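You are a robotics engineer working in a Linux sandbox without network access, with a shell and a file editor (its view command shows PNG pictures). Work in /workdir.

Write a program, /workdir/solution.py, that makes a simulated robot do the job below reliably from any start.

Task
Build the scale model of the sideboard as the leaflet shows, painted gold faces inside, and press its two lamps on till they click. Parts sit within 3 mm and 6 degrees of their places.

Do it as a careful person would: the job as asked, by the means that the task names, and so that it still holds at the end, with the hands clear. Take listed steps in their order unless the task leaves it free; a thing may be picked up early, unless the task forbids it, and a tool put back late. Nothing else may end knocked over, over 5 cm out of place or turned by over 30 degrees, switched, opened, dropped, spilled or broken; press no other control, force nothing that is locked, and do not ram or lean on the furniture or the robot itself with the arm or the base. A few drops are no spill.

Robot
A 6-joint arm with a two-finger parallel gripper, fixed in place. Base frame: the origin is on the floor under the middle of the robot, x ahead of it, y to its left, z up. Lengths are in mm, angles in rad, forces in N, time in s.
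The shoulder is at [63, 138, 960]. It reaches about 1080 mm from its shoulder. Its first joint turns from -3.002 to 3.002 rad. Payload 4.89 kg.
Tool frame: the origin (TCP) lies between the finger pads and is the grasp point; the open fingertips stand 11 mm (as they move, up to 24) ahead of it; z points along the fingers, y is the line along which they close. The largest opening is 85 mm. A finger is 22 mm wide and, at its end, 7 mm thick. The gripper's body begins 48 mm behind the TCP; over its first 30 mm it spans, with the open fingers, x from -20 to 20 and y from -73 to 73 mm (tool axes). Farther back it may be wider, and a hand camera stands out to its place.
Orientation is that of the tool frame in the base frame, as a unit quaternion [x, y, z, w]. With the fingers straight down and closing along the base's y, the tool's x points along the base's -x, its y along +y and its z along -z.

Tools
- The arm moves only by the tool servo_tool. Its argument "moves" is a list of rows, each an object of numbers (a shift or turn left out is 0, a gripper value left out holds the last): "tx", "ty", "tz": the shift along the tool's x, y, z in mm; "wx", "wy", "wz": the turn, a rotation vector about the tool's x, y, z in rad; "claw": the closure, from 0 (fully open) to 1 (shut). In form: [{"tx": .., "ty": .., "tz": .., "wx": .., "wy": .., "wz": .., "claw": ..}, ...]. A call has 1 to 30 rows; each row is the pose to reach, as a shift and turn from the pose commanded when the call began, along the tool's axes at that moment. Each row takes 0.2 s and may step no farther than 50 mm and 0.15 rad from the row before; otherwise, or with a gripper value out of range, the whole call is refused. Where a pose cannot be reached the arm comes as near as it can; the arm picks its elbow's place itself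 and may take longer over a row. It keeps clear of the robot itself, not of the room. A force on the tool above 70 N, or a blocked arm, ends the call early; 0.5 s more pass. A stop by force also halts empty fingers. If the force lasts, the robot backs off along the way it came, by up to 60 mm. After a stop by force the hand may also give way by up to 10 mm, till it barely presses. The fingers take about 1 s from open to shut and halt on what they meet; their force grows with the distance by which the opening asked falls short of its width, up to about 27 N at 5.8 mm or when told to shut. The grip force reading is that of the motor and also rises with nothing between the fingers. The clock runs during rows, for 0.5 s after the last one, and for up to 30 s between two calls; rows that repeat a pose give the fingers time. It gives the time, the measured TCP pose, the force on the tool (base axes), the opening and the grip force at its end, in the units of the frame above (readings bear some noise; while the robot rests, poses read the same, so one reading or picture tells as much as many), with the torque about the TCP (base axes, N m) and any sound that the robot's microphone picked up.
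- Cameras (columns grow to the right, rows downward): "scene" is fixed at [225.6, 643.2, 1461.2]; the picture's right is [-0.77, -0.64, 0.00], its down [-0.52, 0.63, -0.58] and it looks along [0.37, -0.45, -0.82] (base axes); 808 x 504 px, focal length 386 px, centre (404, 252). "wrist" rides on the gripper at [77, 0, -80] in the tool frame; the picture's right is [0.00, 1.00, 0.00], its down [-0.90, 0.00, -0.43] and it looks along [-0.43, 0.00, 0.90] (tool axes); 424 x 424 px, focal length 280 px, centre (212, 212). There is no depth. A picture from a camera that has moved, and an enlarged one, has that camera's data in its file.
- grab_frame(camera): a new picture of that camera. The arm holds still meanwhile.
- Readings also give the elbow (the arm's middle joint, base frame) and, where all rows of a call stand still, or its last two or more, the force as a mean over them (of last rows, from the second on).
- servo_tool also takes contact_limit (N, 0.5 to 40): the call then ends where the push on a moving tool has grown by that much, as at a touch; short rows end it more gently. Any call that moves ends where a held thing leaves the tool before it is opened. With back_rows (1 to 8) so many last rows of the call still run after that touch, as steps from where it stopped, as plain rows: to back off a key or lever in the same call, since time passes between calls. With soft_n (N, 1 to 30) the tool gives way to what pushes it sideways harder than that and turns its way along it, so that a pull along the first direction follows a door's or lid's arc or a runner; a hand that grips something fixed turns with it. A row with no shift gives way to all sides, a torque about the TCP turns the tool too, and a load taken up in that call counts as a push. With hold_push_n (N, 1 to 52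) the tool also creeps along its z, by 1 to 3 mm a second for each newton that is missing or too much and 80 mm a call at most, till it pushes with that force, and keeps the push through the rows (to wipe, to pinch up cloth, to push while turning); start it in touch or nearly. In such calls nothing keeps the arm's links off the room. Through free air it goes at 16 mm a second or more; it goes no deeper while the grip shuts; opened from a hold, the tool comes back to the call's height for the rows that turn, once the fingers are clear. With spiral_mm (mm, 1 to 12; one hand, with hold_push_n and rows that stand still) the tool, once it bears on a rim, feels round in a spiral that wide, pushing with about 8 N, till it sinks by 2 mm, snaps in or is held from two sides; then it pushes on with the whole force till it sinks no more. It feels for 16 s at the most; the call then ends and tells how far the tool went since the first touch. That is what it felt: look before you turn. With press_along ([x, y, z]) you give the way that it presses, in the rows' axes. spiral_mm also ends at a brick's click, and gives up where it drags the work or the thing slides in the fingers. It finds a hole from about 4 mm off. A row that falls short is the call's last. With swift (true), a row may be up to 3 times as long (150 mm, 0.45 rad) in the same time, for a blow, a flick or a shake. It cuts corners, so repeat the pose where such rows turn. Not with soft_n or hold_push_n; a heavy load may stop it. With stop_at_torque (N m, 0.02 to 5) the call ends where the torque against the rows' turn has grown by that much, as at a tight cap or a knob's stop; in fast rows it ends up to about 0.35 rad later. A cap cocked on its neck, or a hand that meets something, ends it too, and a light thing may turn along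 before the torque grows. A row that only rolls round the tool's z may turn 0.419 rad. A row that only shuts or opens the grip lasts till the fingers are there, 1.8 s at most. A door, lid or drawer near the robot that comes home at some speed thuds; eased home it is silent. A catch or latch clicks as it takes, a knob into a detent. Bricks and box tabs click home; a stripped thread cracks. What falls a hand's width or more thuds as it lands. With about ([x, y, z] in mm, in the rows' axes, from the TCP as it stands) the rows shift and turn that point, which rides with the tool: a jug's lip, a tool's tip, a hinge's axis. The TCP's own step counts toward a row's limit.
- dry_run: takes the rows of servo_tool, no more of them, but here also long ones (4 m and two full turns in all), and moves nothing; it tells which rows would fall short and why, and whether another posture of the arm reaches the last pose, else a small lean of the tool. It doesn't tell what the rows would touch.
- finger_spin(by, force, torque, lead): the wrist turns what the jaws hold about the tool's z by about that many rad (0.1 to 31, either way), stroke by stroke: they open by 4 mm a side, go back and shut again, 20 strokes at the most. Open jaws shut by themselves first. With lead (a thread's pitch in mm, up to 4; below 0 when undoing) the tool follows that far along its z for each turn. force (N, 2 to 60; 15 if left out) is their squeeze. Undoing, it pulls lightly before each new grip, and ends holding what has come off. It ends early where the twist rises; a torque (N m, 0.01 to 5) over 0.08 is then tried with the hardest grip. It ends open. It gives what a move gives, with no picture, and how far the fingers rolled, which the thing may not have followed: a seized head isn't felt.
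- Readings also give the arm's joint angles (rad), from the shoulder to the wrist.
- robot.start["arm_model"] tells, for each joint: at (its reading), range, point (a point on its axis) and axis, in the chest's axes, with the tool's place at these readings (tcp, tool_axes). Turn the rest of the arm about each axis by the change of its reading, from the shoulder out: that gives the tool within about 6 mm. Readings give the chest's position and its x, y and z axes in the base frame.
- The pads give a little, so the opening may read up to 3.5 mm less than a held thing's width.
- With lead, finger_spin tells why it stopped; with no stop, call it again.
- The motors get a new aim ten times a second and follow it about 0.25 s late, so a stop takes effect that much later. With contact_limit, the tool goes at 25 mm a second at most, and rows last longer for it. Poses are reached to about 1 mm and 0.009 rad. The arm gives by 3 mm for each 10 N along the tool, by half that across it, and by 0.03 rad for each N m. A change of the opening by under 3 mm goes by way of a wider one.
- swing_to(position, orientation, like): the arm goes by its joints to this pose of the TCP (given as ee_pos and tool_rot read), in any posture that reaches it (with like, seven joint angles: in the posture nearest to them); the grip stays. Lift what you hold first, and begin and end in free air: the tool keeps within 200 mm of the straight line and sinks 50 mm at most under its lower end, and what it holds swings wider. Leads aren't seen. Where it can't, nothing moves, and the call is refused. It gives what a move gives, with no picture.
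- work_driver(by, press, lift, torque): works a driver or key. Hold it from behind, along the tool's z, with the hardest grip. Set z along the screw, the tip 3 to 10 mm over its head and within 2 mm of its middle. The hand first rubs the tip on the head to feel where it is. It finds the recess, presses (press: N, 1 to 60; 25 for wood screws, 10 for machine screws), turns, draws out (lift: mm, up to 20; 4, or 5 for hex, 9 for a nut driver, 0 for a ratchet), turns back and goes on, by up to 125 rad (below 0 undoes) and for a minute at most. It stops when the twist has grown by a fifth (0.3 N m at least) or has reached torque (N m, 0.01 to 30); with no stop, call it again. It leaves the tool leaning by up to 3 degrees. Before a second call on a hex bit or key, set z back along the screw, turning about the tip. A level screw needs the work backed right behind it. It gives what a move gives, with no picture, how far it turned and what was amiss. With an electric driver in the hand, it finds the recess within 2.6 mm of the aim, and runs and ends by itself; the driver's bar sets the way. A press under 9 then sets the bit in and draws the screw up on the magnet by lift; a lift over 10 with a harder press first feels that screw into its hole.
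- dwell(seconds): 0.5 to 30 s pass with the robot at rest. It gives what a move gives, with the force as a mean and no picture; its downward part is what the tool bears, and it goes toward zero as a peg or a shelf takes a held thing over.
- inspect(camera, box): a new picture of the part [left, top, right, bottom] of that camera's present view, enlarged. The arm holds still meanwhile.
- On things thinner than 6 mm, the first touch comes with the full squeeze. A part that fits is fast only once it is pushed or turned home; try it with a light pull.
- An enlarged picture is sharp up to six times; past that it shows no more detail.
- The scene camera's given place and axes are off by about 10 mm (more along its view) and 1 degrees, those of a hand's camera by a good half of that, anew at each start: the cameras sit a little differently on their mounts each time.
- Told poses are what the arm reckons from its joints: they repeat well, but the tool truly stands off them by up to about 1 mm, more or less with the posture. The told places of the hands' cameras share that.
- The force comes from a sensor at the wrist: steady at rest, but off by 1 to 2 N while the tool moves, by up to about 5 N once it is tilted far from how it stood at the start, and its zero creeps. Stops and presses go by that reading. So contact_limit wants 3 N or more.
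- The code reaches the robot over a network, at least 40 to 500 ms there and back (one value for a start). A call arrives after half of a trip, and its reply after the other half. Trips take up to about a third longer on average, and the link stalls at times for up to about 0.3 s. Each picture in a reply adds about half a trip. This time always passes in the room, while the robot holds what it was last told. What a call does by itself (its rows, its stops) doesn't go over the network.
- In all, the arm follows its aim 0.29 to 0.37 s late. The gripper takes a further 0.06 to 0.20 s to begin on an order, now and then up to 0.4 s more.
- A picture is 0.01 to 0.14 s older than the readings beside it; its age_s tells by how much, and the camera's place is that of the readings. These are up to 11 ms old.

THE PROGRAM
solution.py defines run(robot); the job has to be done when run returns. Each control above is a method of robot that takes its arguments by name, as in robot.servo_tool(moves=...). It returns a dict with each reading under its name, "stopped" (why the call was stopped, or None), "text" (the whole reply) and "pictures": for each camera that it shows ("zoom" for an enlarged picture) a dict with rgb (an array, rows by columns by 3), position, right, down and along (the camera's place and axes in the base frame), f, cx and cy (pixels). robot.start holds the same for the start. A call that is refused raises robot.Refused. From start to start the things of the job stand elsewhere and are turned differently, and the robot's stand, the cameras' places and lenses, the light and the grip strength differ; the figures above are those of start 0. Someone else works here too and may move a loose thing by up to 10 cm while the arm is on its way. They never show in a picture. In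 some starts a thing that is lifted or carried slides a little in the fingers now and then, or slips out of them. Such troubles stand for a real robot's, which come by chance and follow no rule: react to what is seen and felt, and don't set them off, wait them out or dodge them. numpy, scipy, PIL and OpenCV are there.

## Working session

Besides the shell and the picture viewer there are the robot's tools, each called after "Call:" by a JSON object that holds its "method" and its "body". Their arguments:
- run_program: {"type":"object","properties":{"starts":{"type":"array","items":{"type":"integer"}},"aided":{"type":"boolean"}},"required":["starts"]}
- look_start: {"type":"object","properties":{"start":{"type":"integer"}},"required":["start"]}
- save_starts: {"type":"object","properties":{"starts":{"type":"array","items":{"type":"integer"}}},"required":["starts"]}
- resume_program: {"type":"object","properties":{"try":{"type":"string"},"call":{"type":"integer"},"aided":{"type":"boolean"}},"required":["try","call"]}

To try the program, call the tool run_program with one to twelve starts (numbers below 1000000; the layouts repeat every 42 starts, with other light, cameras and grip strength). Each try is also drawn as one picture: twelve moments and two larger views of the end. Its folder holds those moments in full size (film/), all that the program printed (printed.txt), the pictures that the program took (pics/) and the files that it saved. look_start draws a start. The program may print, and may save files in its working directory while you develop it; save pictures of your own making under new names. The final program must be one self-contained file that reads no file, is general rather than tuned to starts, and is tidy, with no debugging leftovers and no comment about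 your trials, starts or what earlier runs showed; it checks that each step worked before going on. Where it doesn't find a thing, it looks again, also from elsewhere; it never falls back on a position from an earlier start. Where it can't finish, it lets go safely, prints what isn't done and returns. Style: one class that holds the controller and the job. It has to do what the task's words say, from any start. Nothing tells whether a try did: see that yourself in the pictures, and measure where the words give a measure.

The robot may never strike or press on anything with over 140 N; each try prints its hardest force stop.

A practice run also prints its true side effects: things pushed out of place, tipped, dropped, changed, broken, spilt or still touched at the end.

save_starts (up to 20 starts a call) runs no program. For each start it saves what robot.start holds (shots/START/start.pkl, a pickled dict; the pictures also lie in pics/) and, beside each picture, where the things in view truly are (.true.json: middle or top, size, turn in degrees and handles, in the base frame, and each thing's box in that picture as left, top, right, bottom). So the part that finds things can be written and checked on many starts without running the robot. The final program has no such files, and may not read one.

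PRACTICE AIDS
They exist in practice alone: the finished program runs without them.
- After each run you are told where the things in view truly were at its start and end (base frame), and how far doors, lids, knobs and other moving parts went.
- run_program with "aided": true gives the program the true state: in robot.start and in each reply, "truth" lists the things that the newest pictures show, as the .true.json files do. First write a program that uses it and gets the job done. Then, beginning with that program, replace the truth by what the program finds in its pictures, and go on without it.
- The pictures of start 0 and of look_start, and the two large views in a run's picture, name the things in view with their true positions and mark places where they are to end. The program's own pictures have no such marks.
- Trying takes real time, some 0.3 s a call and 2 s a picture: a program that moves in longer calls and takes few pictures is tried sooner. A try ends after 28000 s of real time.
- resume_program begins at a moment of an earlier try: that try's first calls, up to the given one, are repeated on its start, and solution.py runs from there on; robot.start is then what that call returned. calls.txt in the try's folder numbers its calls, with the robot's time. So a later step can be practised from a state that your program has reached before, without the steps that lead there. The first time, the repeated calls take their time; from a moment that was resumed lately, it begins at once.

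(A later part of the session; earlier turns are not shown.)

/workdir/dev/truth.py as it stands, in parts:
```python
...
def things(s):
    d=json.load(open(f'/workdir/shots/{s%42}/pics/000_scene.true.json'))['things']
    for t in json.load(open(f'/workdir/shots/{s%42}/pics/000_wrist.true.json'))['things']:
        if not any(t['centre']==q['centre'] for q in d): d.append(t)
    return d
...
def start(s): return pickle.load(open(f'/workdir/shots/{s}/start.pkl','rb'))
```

```bash
cd /workdir; cat src/c_eyes.py; cat dev/build.py dev/truth.py dev/t1.py dev/meas.py
```

```text
    # ------------------------------------------------------------------ pictures

    def make_view(self, picture, camera):
        told = frame(picture["position"], np.array(picture["right"]), np.array(picture["along"]))
        return SimpleNamespace(rgb=picture["rgb"].astype(np.float32), told=told, camera=camera, width=self.width,
                               f=picture["f"], centre=np.array([picture["cx"], picture["cy"]]) - 0.5)

    def eye(self, view):
        """The camera's true pose for a view."""
        return view.told @ self.mount_error if view.camera == "wrist" else view.told

    @staticmethod
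    def project(view, eye, points):
        local = (points - eye[:3, 3]) @ eye[:3, :3]
        return view.centre + view.f * local[..., :2] / np.maximum(local[..., 2:], 1.0)

    def shoot(self, points=None, border=12):
        """A picture of the hand camera; enlarged round these points, if any are given."""
        size = self.robot.start["pictures"]["wrist"]["rgb"].shape[0]
        half = size / 2
        if points is not None:
            whole = self.make_view(self.robot.start["pictures"]["wrist"], "wrist")
            pixels = np.clip(self.project(whole, self.tool @ CAMERA_MOUNT @ self.mount_error, points), 0, size)
            half = np.clip(np.ptp(pixels, axis=0).max() / 2 + border, size / 10, size / 2)
        if half > 0.45 * size:
            picture = self.robot.grab_frame(camera="wrist")["pictures"]["wrist"]
        else:
            middle = np.clip((pixels.min(0) + pixels.max(0)) / 2, half, size - half)
            area = [int(edge) for edge in np.r_[middle - half, middle + half]]
            picture = self.robot.inspect(camera="wrist", box=area)["pictures"]["zoom"]
        view = self.make_view(picture, "wrist")
        self.set_tool(view.told @ inv(CAMERA_MOUNT))
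        self.reading_bias = self.tool[:3, 3] - np.array(self.reading["ee_pos"])
        self.measured = self.tool
        return view

    @staticmethod
    def hidden(origin, points, boxes, slack=0.3):
        """Which points lie in or behind a box, seen from the origin."""
        blocked = np.zeros(len(points), bool)
        for pose, half in boxes:
            start = (origin - pose[:3, 3]) @ pose[:3, :3]
            way = (points - origin) @ pose[:3, :3]
            way[np.abs(way) < 1e-9] = 1e-9
            a, b = (slack - half - start) / way, (half - slack - start) / way
            enter, leave = np.minimum(a, b).max(1), np.maximum(a, b).min(1)
            blocked |= (enter < leave) & (enter < 1) & (leave > 0)
        return blocked

    def hand_in_view(self, view):
        """The boxes of the hand that may cover a part of the picture."""
        if view.camera != "wrist":
            return []
        tool = view.told @ inv(CAMERA_MOUNT)
        return [(tool @ pose, half) for pose, half in hand_boxes(view.width)[:11]]

    def viewpoint(self, target, distance, heading, tilt, rise=8):
        """The tool pose whose camera sees the target from this heading and tilt (degrees off upright).

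        The target then lies `rise` degrees above the picture's middle, clear of the fingers.
        """
        along = np.sin(np.radians(tilt)) * heading - np.cos(np.radians(tilt)) * Z
        camera = frame(target - distance * along, np.cross(heading, -Z), along) @ turn(X, -rise)
        return camera @ inv(CAMERA_MOUNT @ self.mount_error)

    def go_to_see(self, target, distance, heading=None, tilt=22, of=None):
        """Goes to the free viewpoint that is nearest to the one asked for."""
        heading = self.outward(target) if heading is None else heading
        boxes = self.boxes_of(self.others(self.held))
        screens = self.boxes_of(self.others(self.held, self.bench, of))
        cloud = self.hand_cloud(self.width, self.load_boxes())
        choices = itertools.product((0, 20, -20, 45, -45, 75, -75, 110, -110, 180),
                                    (0, 10, -10, 20, 30, 40), (1, 1.2, 1.5, 1.9))
        for swing, lean, scale in sorted(choices, key=lambda c: abs(c[0]) / 2 + abs(c[1]) + 50 * c[2]):
            tool = self.viewpoint(target, distance * scale, apply(turn(Z, swing), heading), tilt + lean)
            if self.reach_margin(tool) > 0.05 and self.clearance(tool, cloud, boxes) > 25:
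                if not self.hidden((tool @ CAMERA_MOUNT)[:3, 3], target[None], screens)[0]:
                    return self.travel(tool)
        raise Trouble("no place to look from")

    # ------------------------------------------------------------------ finding things by colour

    def colours(self, view):
        """Maps of redness, yellowness and brightness against the bench's grey."""
        if not hasattr(view, "colours"):
            level = np.log(cv2.GaussianBlur(view.rgb, (0, 0), 0.7) + 8)
            maps = np.dstack([level[..., 0] - level[..., 1], level[..., 1] - level[..., 2], level[..., 1]])
            lit = maps[maps[..., 2] > np.percentile(maps[..., 2], 40)]
            dull = lit[lit[:, 1] < np.percentile(lit[:, 1], 60)]
            grey = np.median(dull, axis=0)
            grey[:2] = self.white.get(view.camera, grey[:2])
            view.colours = (maps - grey).astype(np.float32)
        return view.colours

    def paint_map(self, view, paint):
        """How much each pixel looks like a paint, from 0 to 1."""
        red, yellow, light = cv2.split(self.colours(view))
        warm = np.clip((yellow + red - 0.12) / 0.14, 0, 1) * np.clip((red + 0.02) / 0.05, 0, 1)
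        green = np.clip((-red - 0.04) / 0.1, 0, 1)
        return {"warm": warm, "green": green, "warm on green": warm - green}[paint]

    def plan_view(self, views, paint, grid, height, without=()):
        """A paint's map of the level plane at this height over the bench, as the views agree on it."""
        points = np.dstack([grid[0], grid[1], np.full(grid[0].shape, self.bench.pose[2, 3] + height)])
        layers = []
        for view in views:
            eye = self.eye(view)
            picture = self.paint_map(view, paint).copy()
            cover = np.zeros(picture.shape, np.uint8)
            for pose, half in self.hand_in_view(view) + self.boxes_of(without):
                corners = apply(pose, (half + 2) * np.array(list(itertools.product((-1, 1), repeat=3))))
                hull = cv2.convexHull(np.clip(self.project(view, eye, corners), -9000, 9000).astype(np.int32))
                cv2.fillConvexPoly(cover, hull, 1)
            picture[cover > 0] = np.nan
            pixels = self.project(view, eye, points).astype(np.float32)
            layers.append(cv2.remap(picture, pixels[..., 0], pixels[..., 1], cv2.INTER_LINEAR, borderValue=np.nan))
        layers = np.sort(layers, axis=0)
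        seen = np.isfinite(layers).sum(0)
        return np.take_along_axis(layers, (np.maximum(seen - 1, 0) // 2)[None], 0)[0]

    def match_patch(self, plan, grid, length, breadth, ring, yaw_step=5):
        """The score and pose of the best patch of this size in a plan view, with less paint all round it."""
        cell = grid[0][0, 1] - grid[0][0, 0]
        seen = np.isfinite(plan).astype(np.float32)
        plan = np.nan_to_num(plan).astype(np.float32)
        reach = int(np.hypot(length / 2 + ring, breadth / 2 + ring) / cell) + 1
        dx, dy = np.meshgrid(*[np.arange(-reach, reach + 1) * cell] * 2)
        best = (-np.inf, None)
        for yaw in np.arange(0, 180, yaw_step):
            c, s = np.cos(np.radians(yaw)), np.sin(np.radians(yaw))
            x, y = np.abs(c * dx + s * dy) - length / 2, np.abs(c * dy - s * dx) - breadth / 2
            zones = [(x < 0) & (y < 0), (x > 0) & (x < ring) & (y < 0), (y > 0) & (y < ring) & (x < 0)]
            kernels = [(zone / zone.sum()).astype(np.float32) for zone in zones]
            inside, ends, sides = (cv2.filter2D(plan, -1, k, borderType=cv2.BORDER_CONSTANT)
                                   / np.maximum(cv2.filter2D(seen, -1, k, borderType=cv2.BORDER_CONSTANT), 0.7)
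                                   for k in kernels)
            score = inside - (ends + sides) / 2
            peak = np.unravel_index(np.argmax(score), score.shape)
            if score[peak] > best[0]:
                best = (score[peak], shift(grid[0][peak], grid[1][peak], self.bench.pose[2, 3]) @ turn(Z, yaw))
        return best

    @staticmethod
    def grid_round(middle, half, cell):
        steps = np.arange(-half, half + cell / 2, cell)
        return np.meshgrid(middle[0] + steps, middle[1] + steps)

import sys,glob
src=''.join(open(f).read() for f in sorted(glob.glob('/workdir/src/*.py')))
open('/workdir/dev/prog.py','w').write(src)
for f in sys.argv[1:]: src+='\n\n'+open(f).read()
open('/workdir/solution.py','w').write(src)
import json,pickle,numpy as np
U=np.array([1,-1,0])/2**.5; V=np.array([1,1,0])/2**.5; Z=np.array([0,0,1.])
def things(s):
    d=json.load(open(f'/workdir/shots/{s%42}/pics/000_scene.true.json'))['things']
    for t in json.load(open(f'/workdir/shots/{s%42}/pics/000_wrist.true.json'))['things']:
        if not any(t['centre']==q['centre'] for q in d): d.append(t)
    return d
def origin(s):
    lp=[t for t in things(s) if t['name']=='long model panel'][0]
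    o=np.array(lp['centre'])-130*V; o[2]=740; return o
def start(s): return pickle.load(open(f'/workdir/shots/{s}/start.pkl','rb'))
from prog import *
import truth,time
np.set_printoptions(precision=2,suppress=True)
for s in range(20):
    st=truth.start(s); b=SideboardBuilder(SimpleNamespace(start=st))
    if s==0: print(b.joints_for(b.tool), b.tool_for(b.joints_for(b.tool))-b.tool)
    v=b.make_view(st['pictures']['scene'],'scene'); t=time.time()
    g=b.grid_round(SHOULDER+[200,0,0],900,5)
    sc,T=b.match_patch(b.plan_view([v],'warm on green',g,DECK),g,244,47,10,6)
    print(s,round(sc,2),T[:3,3]-truth.origin(s),np.degrees(np.arctan2(T[1,0],T[0,0])),round(time.time()-t,1))
import sys,pickle,cv2; sys.path.insert(0,'/workdir/dev')
from ctl import *
from scipy.ndimage import map_coordinates,gaussian_filter
from scipy.optimize import least_squares
from mont import mont
np.set_printoptions(precision=2,suppress=True,linewidth=150)
def camfix(pic,cal):
    C=np.c_[pic['right'],pic['down'],pic['along']]; C=Rot.from_matrix(C).as_matrix()
    return pic['position']+C@cal[:3], C@Rot.from_rotvec(cal[3:6]/300).as_matrix()
def pr(pic,cal,P):
    o,C=camfix(pic,cal); d=(P-o)@C
    return np.c_[pic['cx']+pic['f']*d[:,0]/d[:,2],pic['cy']+pic['f']*d[:,1]/d[:,2]]
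def rect(u0,u1,v0,v1,z):
    c=np.array([[u0,v0,z],[u1,v0,z],[u1,v1,z],[u0,v1,z]],float); return [(c[i],c[(i+1)%4]) for i in range(4)]
def samples(segs,n=14):
    t=np.linspace(.08,.92,n)[:,None]
    P=np.concatenate([a+(b-a)*t for a,b in segs]); D=np.concatenate([np.tile(unit(b-a),(n,1)) for a,b in segs]); return P,D
def measure(pic,cal,P,D,L):
    im=gaussian_filter(pic['rgb'].astype(float),(0.8,0.8,0))
    if FEAT[0]=='gold': im=np.repeat((im[...,0]-im[...,2])[...,None],3,2)
    x=pr(pic,cal,P); t=pr(pic,cal,P+D)-x; t/=np.linalg.norm(t,axis=1)[:,None]; n=np.c_[-t[:,1],t[:,0]]
    s=np.arange(-L-1,L+1.01,0.25)
    prof=0
    for a in (-2,0,2):
        q=x[:,None]+n[:,None]*s[None,:,None]+a*t[:,None]
        prof=prof+np.stack([map_coordinates(im[...,c],[q[...,1]-OFF,q[...,0]-OFF],order=1,mode='nearest') for c in range(3)],-1)/3
    g=np.linalg.norm(prof[:,4:]-prof[:,:-4],axis=2); ss=s[2:-2]
    k=np.argmax(g*np.exp(-.5*(ss/L)**2),1); k0=k.copy()
    for _ in range(6):
        k=np.clip(k,1,len(ss)-2); i=np.arange(len(k)); k=k+(g[i,k+1]>g[i,k])-1*((g[i,k-1]>g[i,k])&(g[i,k-1]>g[i,k+1]))
    k=np.clip(k,2,len(ss)-3)
    a,b,c=g[i,k-2],g[i,k],g[i,k+2]
    off=ss[k]+0.5*np.clip(0.5*(a-c)/np.minimum(a-2*b+c,-1e-6),-1,1)
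    ok=(b>5)&(x>L+3).all(1)&(x<424-L-3).all(1)&(np.abs(off)<L)
    return x+n*off[:,None],n,ok
OFF=0.5; FEAT=['']
def fit(views,model,par,free,cal,freecal,Ls=(8,5,3,2,2),n=14):
    par=dict(par); cal=np.array(cal,float)
    for L in Ls:
        obs=[]
        for v in views:
            segs=model(par,v); P,D=samples(segs,n)
            obs.append(measure(v['pic'],cal,P,D,max(1.5,L*v['pic']['f']/900)))
        def unpack(x):
            p=dict(par); p.update(zip(free,x[:len(free)])); return p,(x[len(free):] if freecal else cal)
        def res(x):
            p,c=unpack(x); out=[]
            for v,(m,nn,ok) in zip(views,obs):
                P,D=samples(model(p,v),n); out.append((((pr(v['pic'],c,P)-m)*nn).sum(1))[ok])
            return np.concatenate(out)
        x0=np.r_[[par[k] for k in free],cal if freecal else []]
        r=least_squares(res,x0,loss='cauchy',f_scale=max(0.4,L/5))
        par,cal=unpack(r.x)
    print('rms',np.median(np.abs(r.fun))*1.48,'n',len(r.fun),{k:round(float(par[k]),2) for k in free},'cal',cal)
    return par,cal
def draw(v,cal,segs,S=2):
    im=cv2.resize(v['pic']['rgb'][...,::-1],None,fx=S,fy=S,interpolation=cv2.INTER_CUBIC)
    for a,b in segs:
        x=pr(v['pic'],cal,np.array([a,b]))*S-0.5
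        if np.abs(x).max()<2e4: cv2.line(im,tuple((x[0]*16).astype(int)),tuple((x[1]*16).astype(int)),(255,0,255),1,cv2.LINE_AA,4)
    return im
def place(segs,o,yaw):
    R=Rot.from_euler('z',yaw,degrees=True).as_matrix(); return [(o+R@a,o+R@b) for a,b in segs]
def load(r): return pickle.load(open(f'/workdir/runs/{r}/log.pkl','rb'))
```

View /workdir/start0/pics/000_scene.png

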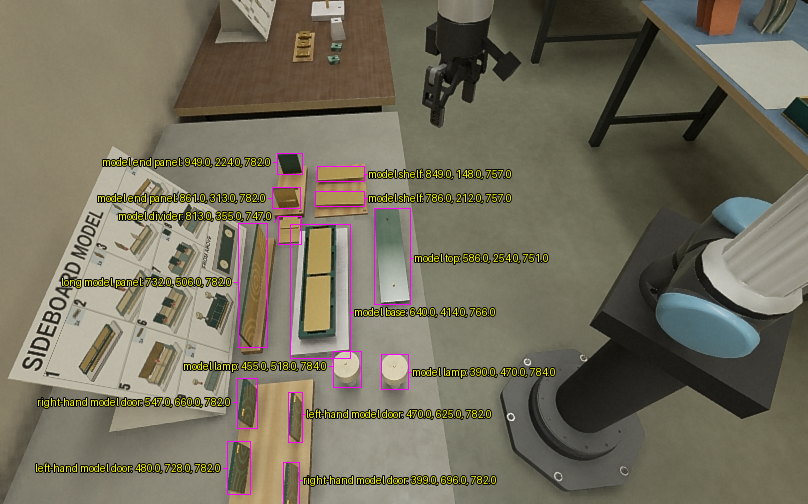

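```bash
cd /workdir; ls runs runs/008_start0 runs/008_start0/pics | head -120; python3 -c "
import sys; sys.path.insert(0,'dev')
import truth,json
for t in truth.things(0): print(json.dumps(t)[:330])
"; cat dev/mont.py
```

```text
runs:
002_start1
003_start0
004_start0
005_start0
006_start0
007_start0
008_start0
009_start0
010_start0

runs/008_start0:
calls.txt
film
film.png
log.pkl
pics
printed.txt
solution.py
v01_end_pre.png
v02_end_grip.png
v03_end_hover.png
v04_end_hover.png
v05_end2_pre.png
v06_end2_grip.png
v07_end2_hover.png
v08_end2_hover.png
v09_long_pre.png
v10_long_grip.png
v11_long_hover.png
v12_long_hover.png
v13_door_pre.png
v14_door_grip.png
v15_door_hover.png
v16_door_hover.png
v17_top_pre.png
v18_top_grip.png
v19_top_hover.png
v20_top_hover.png
v21_lamp_pre.png
v22_lamp_grip.png
v23_lamp_hover.png
v24_lamp_hover.png
v25_end.png

runs/008_start0/pics:
000_scene.json
000_scene.png
000_wrist.json
000_wrist.png
003_wrist.json
003_wrist.png
007_zoom.json
007_zoom.png
014_wrist.json
014_wrist.png
016_zoom.json
016_zoom.png
025_wrist.json
025_wrist.png
028_zoom.json
028_zoom.png
036_wrist.json
036_wrist.png
037_zoom.json
037_zoom.png
046_wrist.json
046_wrist.png
050_zoom.json
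050_zoom.png
057_wrist.json
057_wrist.png
058_zoom.json
058_zoom.png
067_wrist.json
067_wrist.png
071_zoom.json
071_zoom.png
078_wrist.json
078_wrist.png
079_zoom.json
079_zoom.png
088_wrist.json
088_wrist.png
092_zoom.json
092_zoom.png
099_wrist.json
099_wrist.png
100_zoom.json
100_zoom.png
109_wrist.json
109_wrist.png
112_zoom.json
112_zoom.png
119_wrist.json
119_wrist.png
120_zoom.json
120_zoom.png
126_wrist.json
126_wrist.png
{"name": "model end panel", "centre": [861.0, 313.0, 782.0], "size": [49.0, 10.0, 72.0], "yaw": 45.0, "tilt": 0, "foot_top_z": [746.0, 818.0], "box": [272, 187, 300, 208]}
{"name": "model end panel", "centre": [949.0, 224.0, 782.0], "size": [49.0, 10.0, 72.0], "yaw": -135.0, "tilt": 0, "foot_top_z": [746.0, 818.0], "box": [277, 153, 302, 174]}
{"name": "model divider", "centre": [813.0, 355.0, 747.0], "size": [49.0, 15.0, 72.0], "yaw": -136.0, "tilt": 98, "foot_top_z": [735.0, 760.0], "box": [278, 216, 301, 244]}
{"name": "model shelf", "centre": [786.0, 212.0, 757.0], "size": [119.0, 45.0, 5.0], "yaw": 41.0, "tilt": 0, "foot_top_z": [755.0, 760.0], "box": [315, 191, 364, 206]}
{"name": "model shelf", "centre": [849.0, 148.0, 757.0], "size": [119.0, 45.0, 5.0], "yaw": 45.0, "tilt": 0, "foot_top_z": [755.0, 760.0], "box": [317, 166, 364, 181]}
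{"name": "long model panel", "centre": [732.0, 506.0, 782.0], "size": [256.0, 5.0, 72.0], "yaw": -45.0, "tilt": 0, "foot_top_z": [746.0, 818.0], "box": [238, 223, 267, 347]}
{"name": "left-hand model door", "centre": [470.0, 625.0, 782.0], "size": [63.0, 7.0, 72.0], "yaw": -45.0, "tilt": 0, "foot_top_z": [746.0, 818.0], "box": [288, 392, 302, 442]}
{"name": "left-hand model door", "centre": [480.0, 728.0, 782.0], "size": [63.0, 7.0, 72.0], "yaw": -45.0, "tilt": 0, "foot_top_z": [746.0, 818.0], "box": [227, 441, 250, 494]}
{"name": "right-hand model door", "centre": [399.0, 696.0, 782.0], "size": [63.0, 7.0, 72.0], "yaw": -45.0, "tilt": 0, "foot_top_z": [746.0, 818.0], "box": [283, 462, 299, 504]}
{"name": "right-hand model door", "centre": [547.0, 660.0, 782.0], "size": [63.0, 7.0, 72.0], "yaw": -45.0, "tilt": 0, "foot_top_z": [746.0, 818.0], "box": [237, 378, 257, 428]}
{"name": "model top", "centre": [586.0, 254.0, 751.0], "size": [258.0, 60.0, 21.0], "yaw": -45.0, "tilt": 0, "foot_top_z": [740.0, 761.0], "box": [374, 208, 410, 304]}
{"name": "model lamp", "centre": [390.0, 470.0, 784.0], "size": [44.0, 44.0, 88.0], "yaw": 8.0, "tilt": 0, "foot_top_z": [740.0, 828.0], "box": [381, 354, 408, 389]}
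{"name": "model lamp", "centre": [455.0, 518.0, 784.0], "size": [44.0, 44.0, 88.0], "yaw": 138.0, "tilt": 0, "foot_top_z": [740.0, 828.0], "box": [333, 351, 361, 387]}
{"name": "model base", "centre": [640.0, 414.0, 766.0], "size": [300.0, 110.0, 52.0], "yaw": -45.0, "tilt": 0, "foot_top_z": [740.0, 792.0], "box": [290, 224, 350, 358]}
import sys,cv2,numpy as np
def mont(files,cols,out,scale=1.0):
    ims=[cv2.imread(f) if isinstance(f,str) else f for f in files]
    ims=[cv2.resize(i,None,fx=scale,fy=scale,interpolation=cv2.INTER_AREA if scale<1 else cv2.INTER_CUBIC) for i in ims]
    h=max(i.shape[0] for i in ims); w=max(i.shape[1] for i in ims)
    rows=(len(ims)+cols-1)//cols
    M=np.zeros((rows*h,cols*w,3),np.uint8)
    for k,i in enumerate(ims):
        M[k//cols*h:k//cols*h+i.shape[0],k%cols*w:k%cols*w+i.shape[1]]=i
    cv2.imwrite(out,M)
if __name__=='__main__':
    mont(sys.argv[4:],int(sys.argv[2]),sys.argv[1],float(sys.argv[3]))
```

```bash
cd /workdir; python3 dev/mont.py /tmp/m.png 4 0.9 runs/008_start0/v0[1-4]*.png runs/008_start0/v09*.png runs/008_start0/v1[0-9]*.png runs/008_start0/v2[0-4]*.png; ls runs/005_start0 runs/006_start0 | grep -v pics | head -60
```

```text
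runs/005_start0:
calls.txt
film
film.png
log.pkl
printed.txt
solution.py
v01_base.png
v02_base-100.png
v03_base-35.png
v04_base35.png
v05_base100.png
v06_baseL.png
v07_baseR.png
v08_div.png
v09_all.png
v10_all.png
v11_shelf.png
v12_end.png
v13_all.png
v14_shelf.png
v15_end.png
v16_div.png
v17_all.png
v18_basefront.png
v19_basefront.png
v20_all.png
v21_lamp.png
v22_door.png
v23_door.png
v24_all.png
v25_top.png
v26_top.png

runs/006_start0:
calls.txt
film
film.png
log.pkl
printed.txt
solution.py
v01_all.png
v02_basefront.png
v03_basefront.png
v04_all.png
v05_top.png
v06_top.png
v07_all.png
v08_lamp.png
v09_door.png
v10_door.png
v11_all.png
v12_lamp.png
v13_door.png
v14_door.png
v15_all.png
v16_long.png
```

View /tmp/m.png

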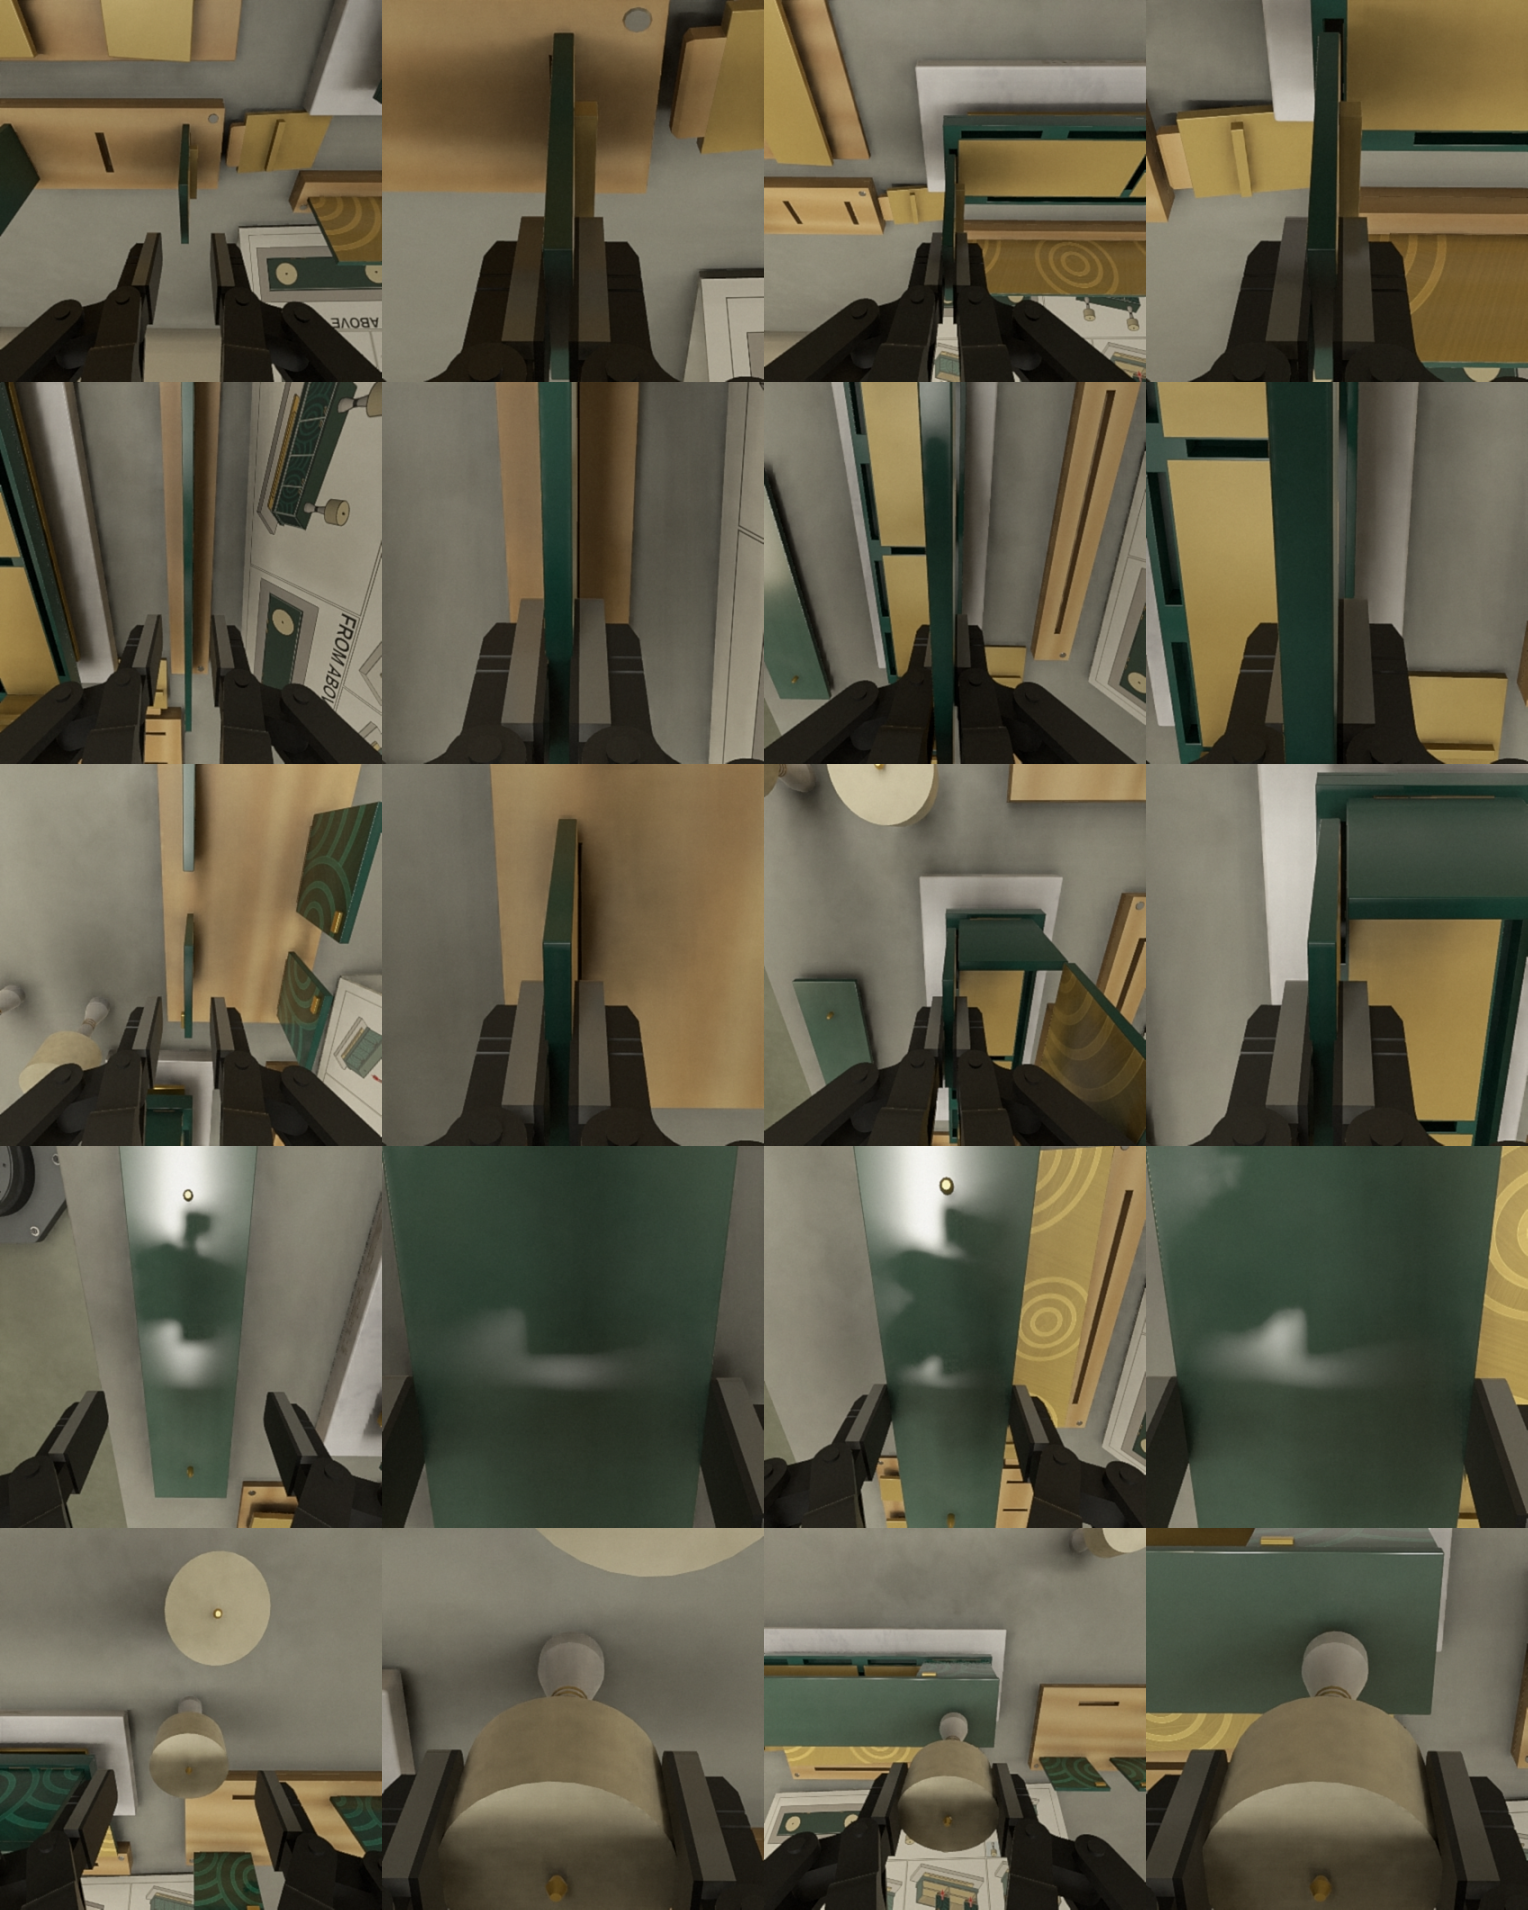

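```bash
cd /workdir; python3 dev/mont.py /tmp/m.png 3 0.75 $(for s in 1 2 4 5 7 9 11 13 16 17 18 19; do ls shots/$s/pics/000_scene.png; done); python3 -c "
import sys; sys.path.insert(0,'dev')
import truth,numpy as np
np.set_printoptions(precision=1,suppress=True)
for s in range(20):
    st=truth.start(s); p=st['pictures']
    print(s,st['ee_pos'],st['chest position'] if 'chest position' in st else '',p['wrist']['f'],p['scene']['f'],np.array(p['scene']['position']))
print(st.keys())
"
```

```text
0 [547.0, 122.8, 1066.0] [0.0, -0.1, 959.8] 280.0 385.8 [ 225.6  643.2 1461.2]
1 [169.2, 407.1, 1002.5] [0.1, -0.1, 960.0] 280.0 413.9 [ 224.1  642.8 1300.8]
2 [179.0, 531.3, 1095.6] [-0.1, 0.1, 959.9] 280.0 286.0 [ 395.8  496.6 1459.4]
3 [420.8, 332.5, 1009.6] [0.1, -0.1, 960.0] 280.0 337.3 [ 408.3 -490.  1305.7]
4 [216.4, 509.3, 1027.1] [-0.2, -0.1, 960.0] 280.0 344.2 [ 399.1  497.  1458.7]
5 [93.8, 589.0, 1001.5] [0.1, 0.0, 959.9] 280.0 344.4 [ 220.3  646.3 1298.9]
6 [437.3, 469.5, 1089.9] [-0.0, 0.0, 960.0] 280.0 284.1 [ 401.8  644.3 1299.6]
7 [362.8, 236.0, 1084.7] [0.2, -0.0, 960.0] 280.0 335.3 [ 225.6  646.7 1459.8]
8 [161.0, 452.8, 1089.0] [0.0, -0.1, 959.8] 280.0 316.0 [  59.6 -492.4 1304.6]
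9 [521.1, 184.3, 1080.1] [0.1, -0.1, 960.1] 280.0 322.8 [ 228.9  501.  1461.3]
10 [518.2, 213.5, 1001.5] [0.2, 0.1, 960.1] 280.0 270.5 [  60.2  654.4 1463.3]
11 [288.9, 406.7, 992.4] [0.0, -0.1, 960.0] 280.0 307.3 [ 399.1  645.  1459.3]
12 [612.9, 49.8, 1062.3] [0.1, -0.0, 960.0] 280.0 270.2 [  61.6  653.1 1304.3]
13 [253.8, 354.7, 1003.8] [-0.0, 0.0, 960.0] 280.0 317.3 [  57.9  641.9 1303.4]
14 [523.9, 201.5, 1002.6] [0.0, 0.0, 960.0] 280.0 315.1 [ 224.2 -485.6 1311.7]
15 [81.4, 449.5, 1007.9] [0.0, -0.0, 959.8] 280.0 352.4 [  57.9  497.5 1460.9]
16 [381.1, 450.0, 1040.7] [-0.0, -0.1, 960.0] 280.0 406.4 [ 400.5  502.  1458.5]
17 [245.3, 491.4, 1014.3] [-0.2, 0.0, 960.1] 280.0 303.3 [ 403.6  498.7 1458.9]
18 [76.9, 461.0, 994.2] [-0.1, 0.0, 960.0] 280.0 270.2 [ 400.2  497.5 1458.6]
19 [547.3, 120.8, 1022.4] [-0.0, -0.0, 960.1] 280.0 321.4 [ 400.4 -638.4 1303.9]
dict_keys(['stopped', 'text', 't', 'ee_pos', 'tool_rot', 'force', 'wrist_torque', 'width', 'grip_force', 'joint angles', 'elbow', 'chest position', 'chest axes', 'pictures', 'arm_model'])
```

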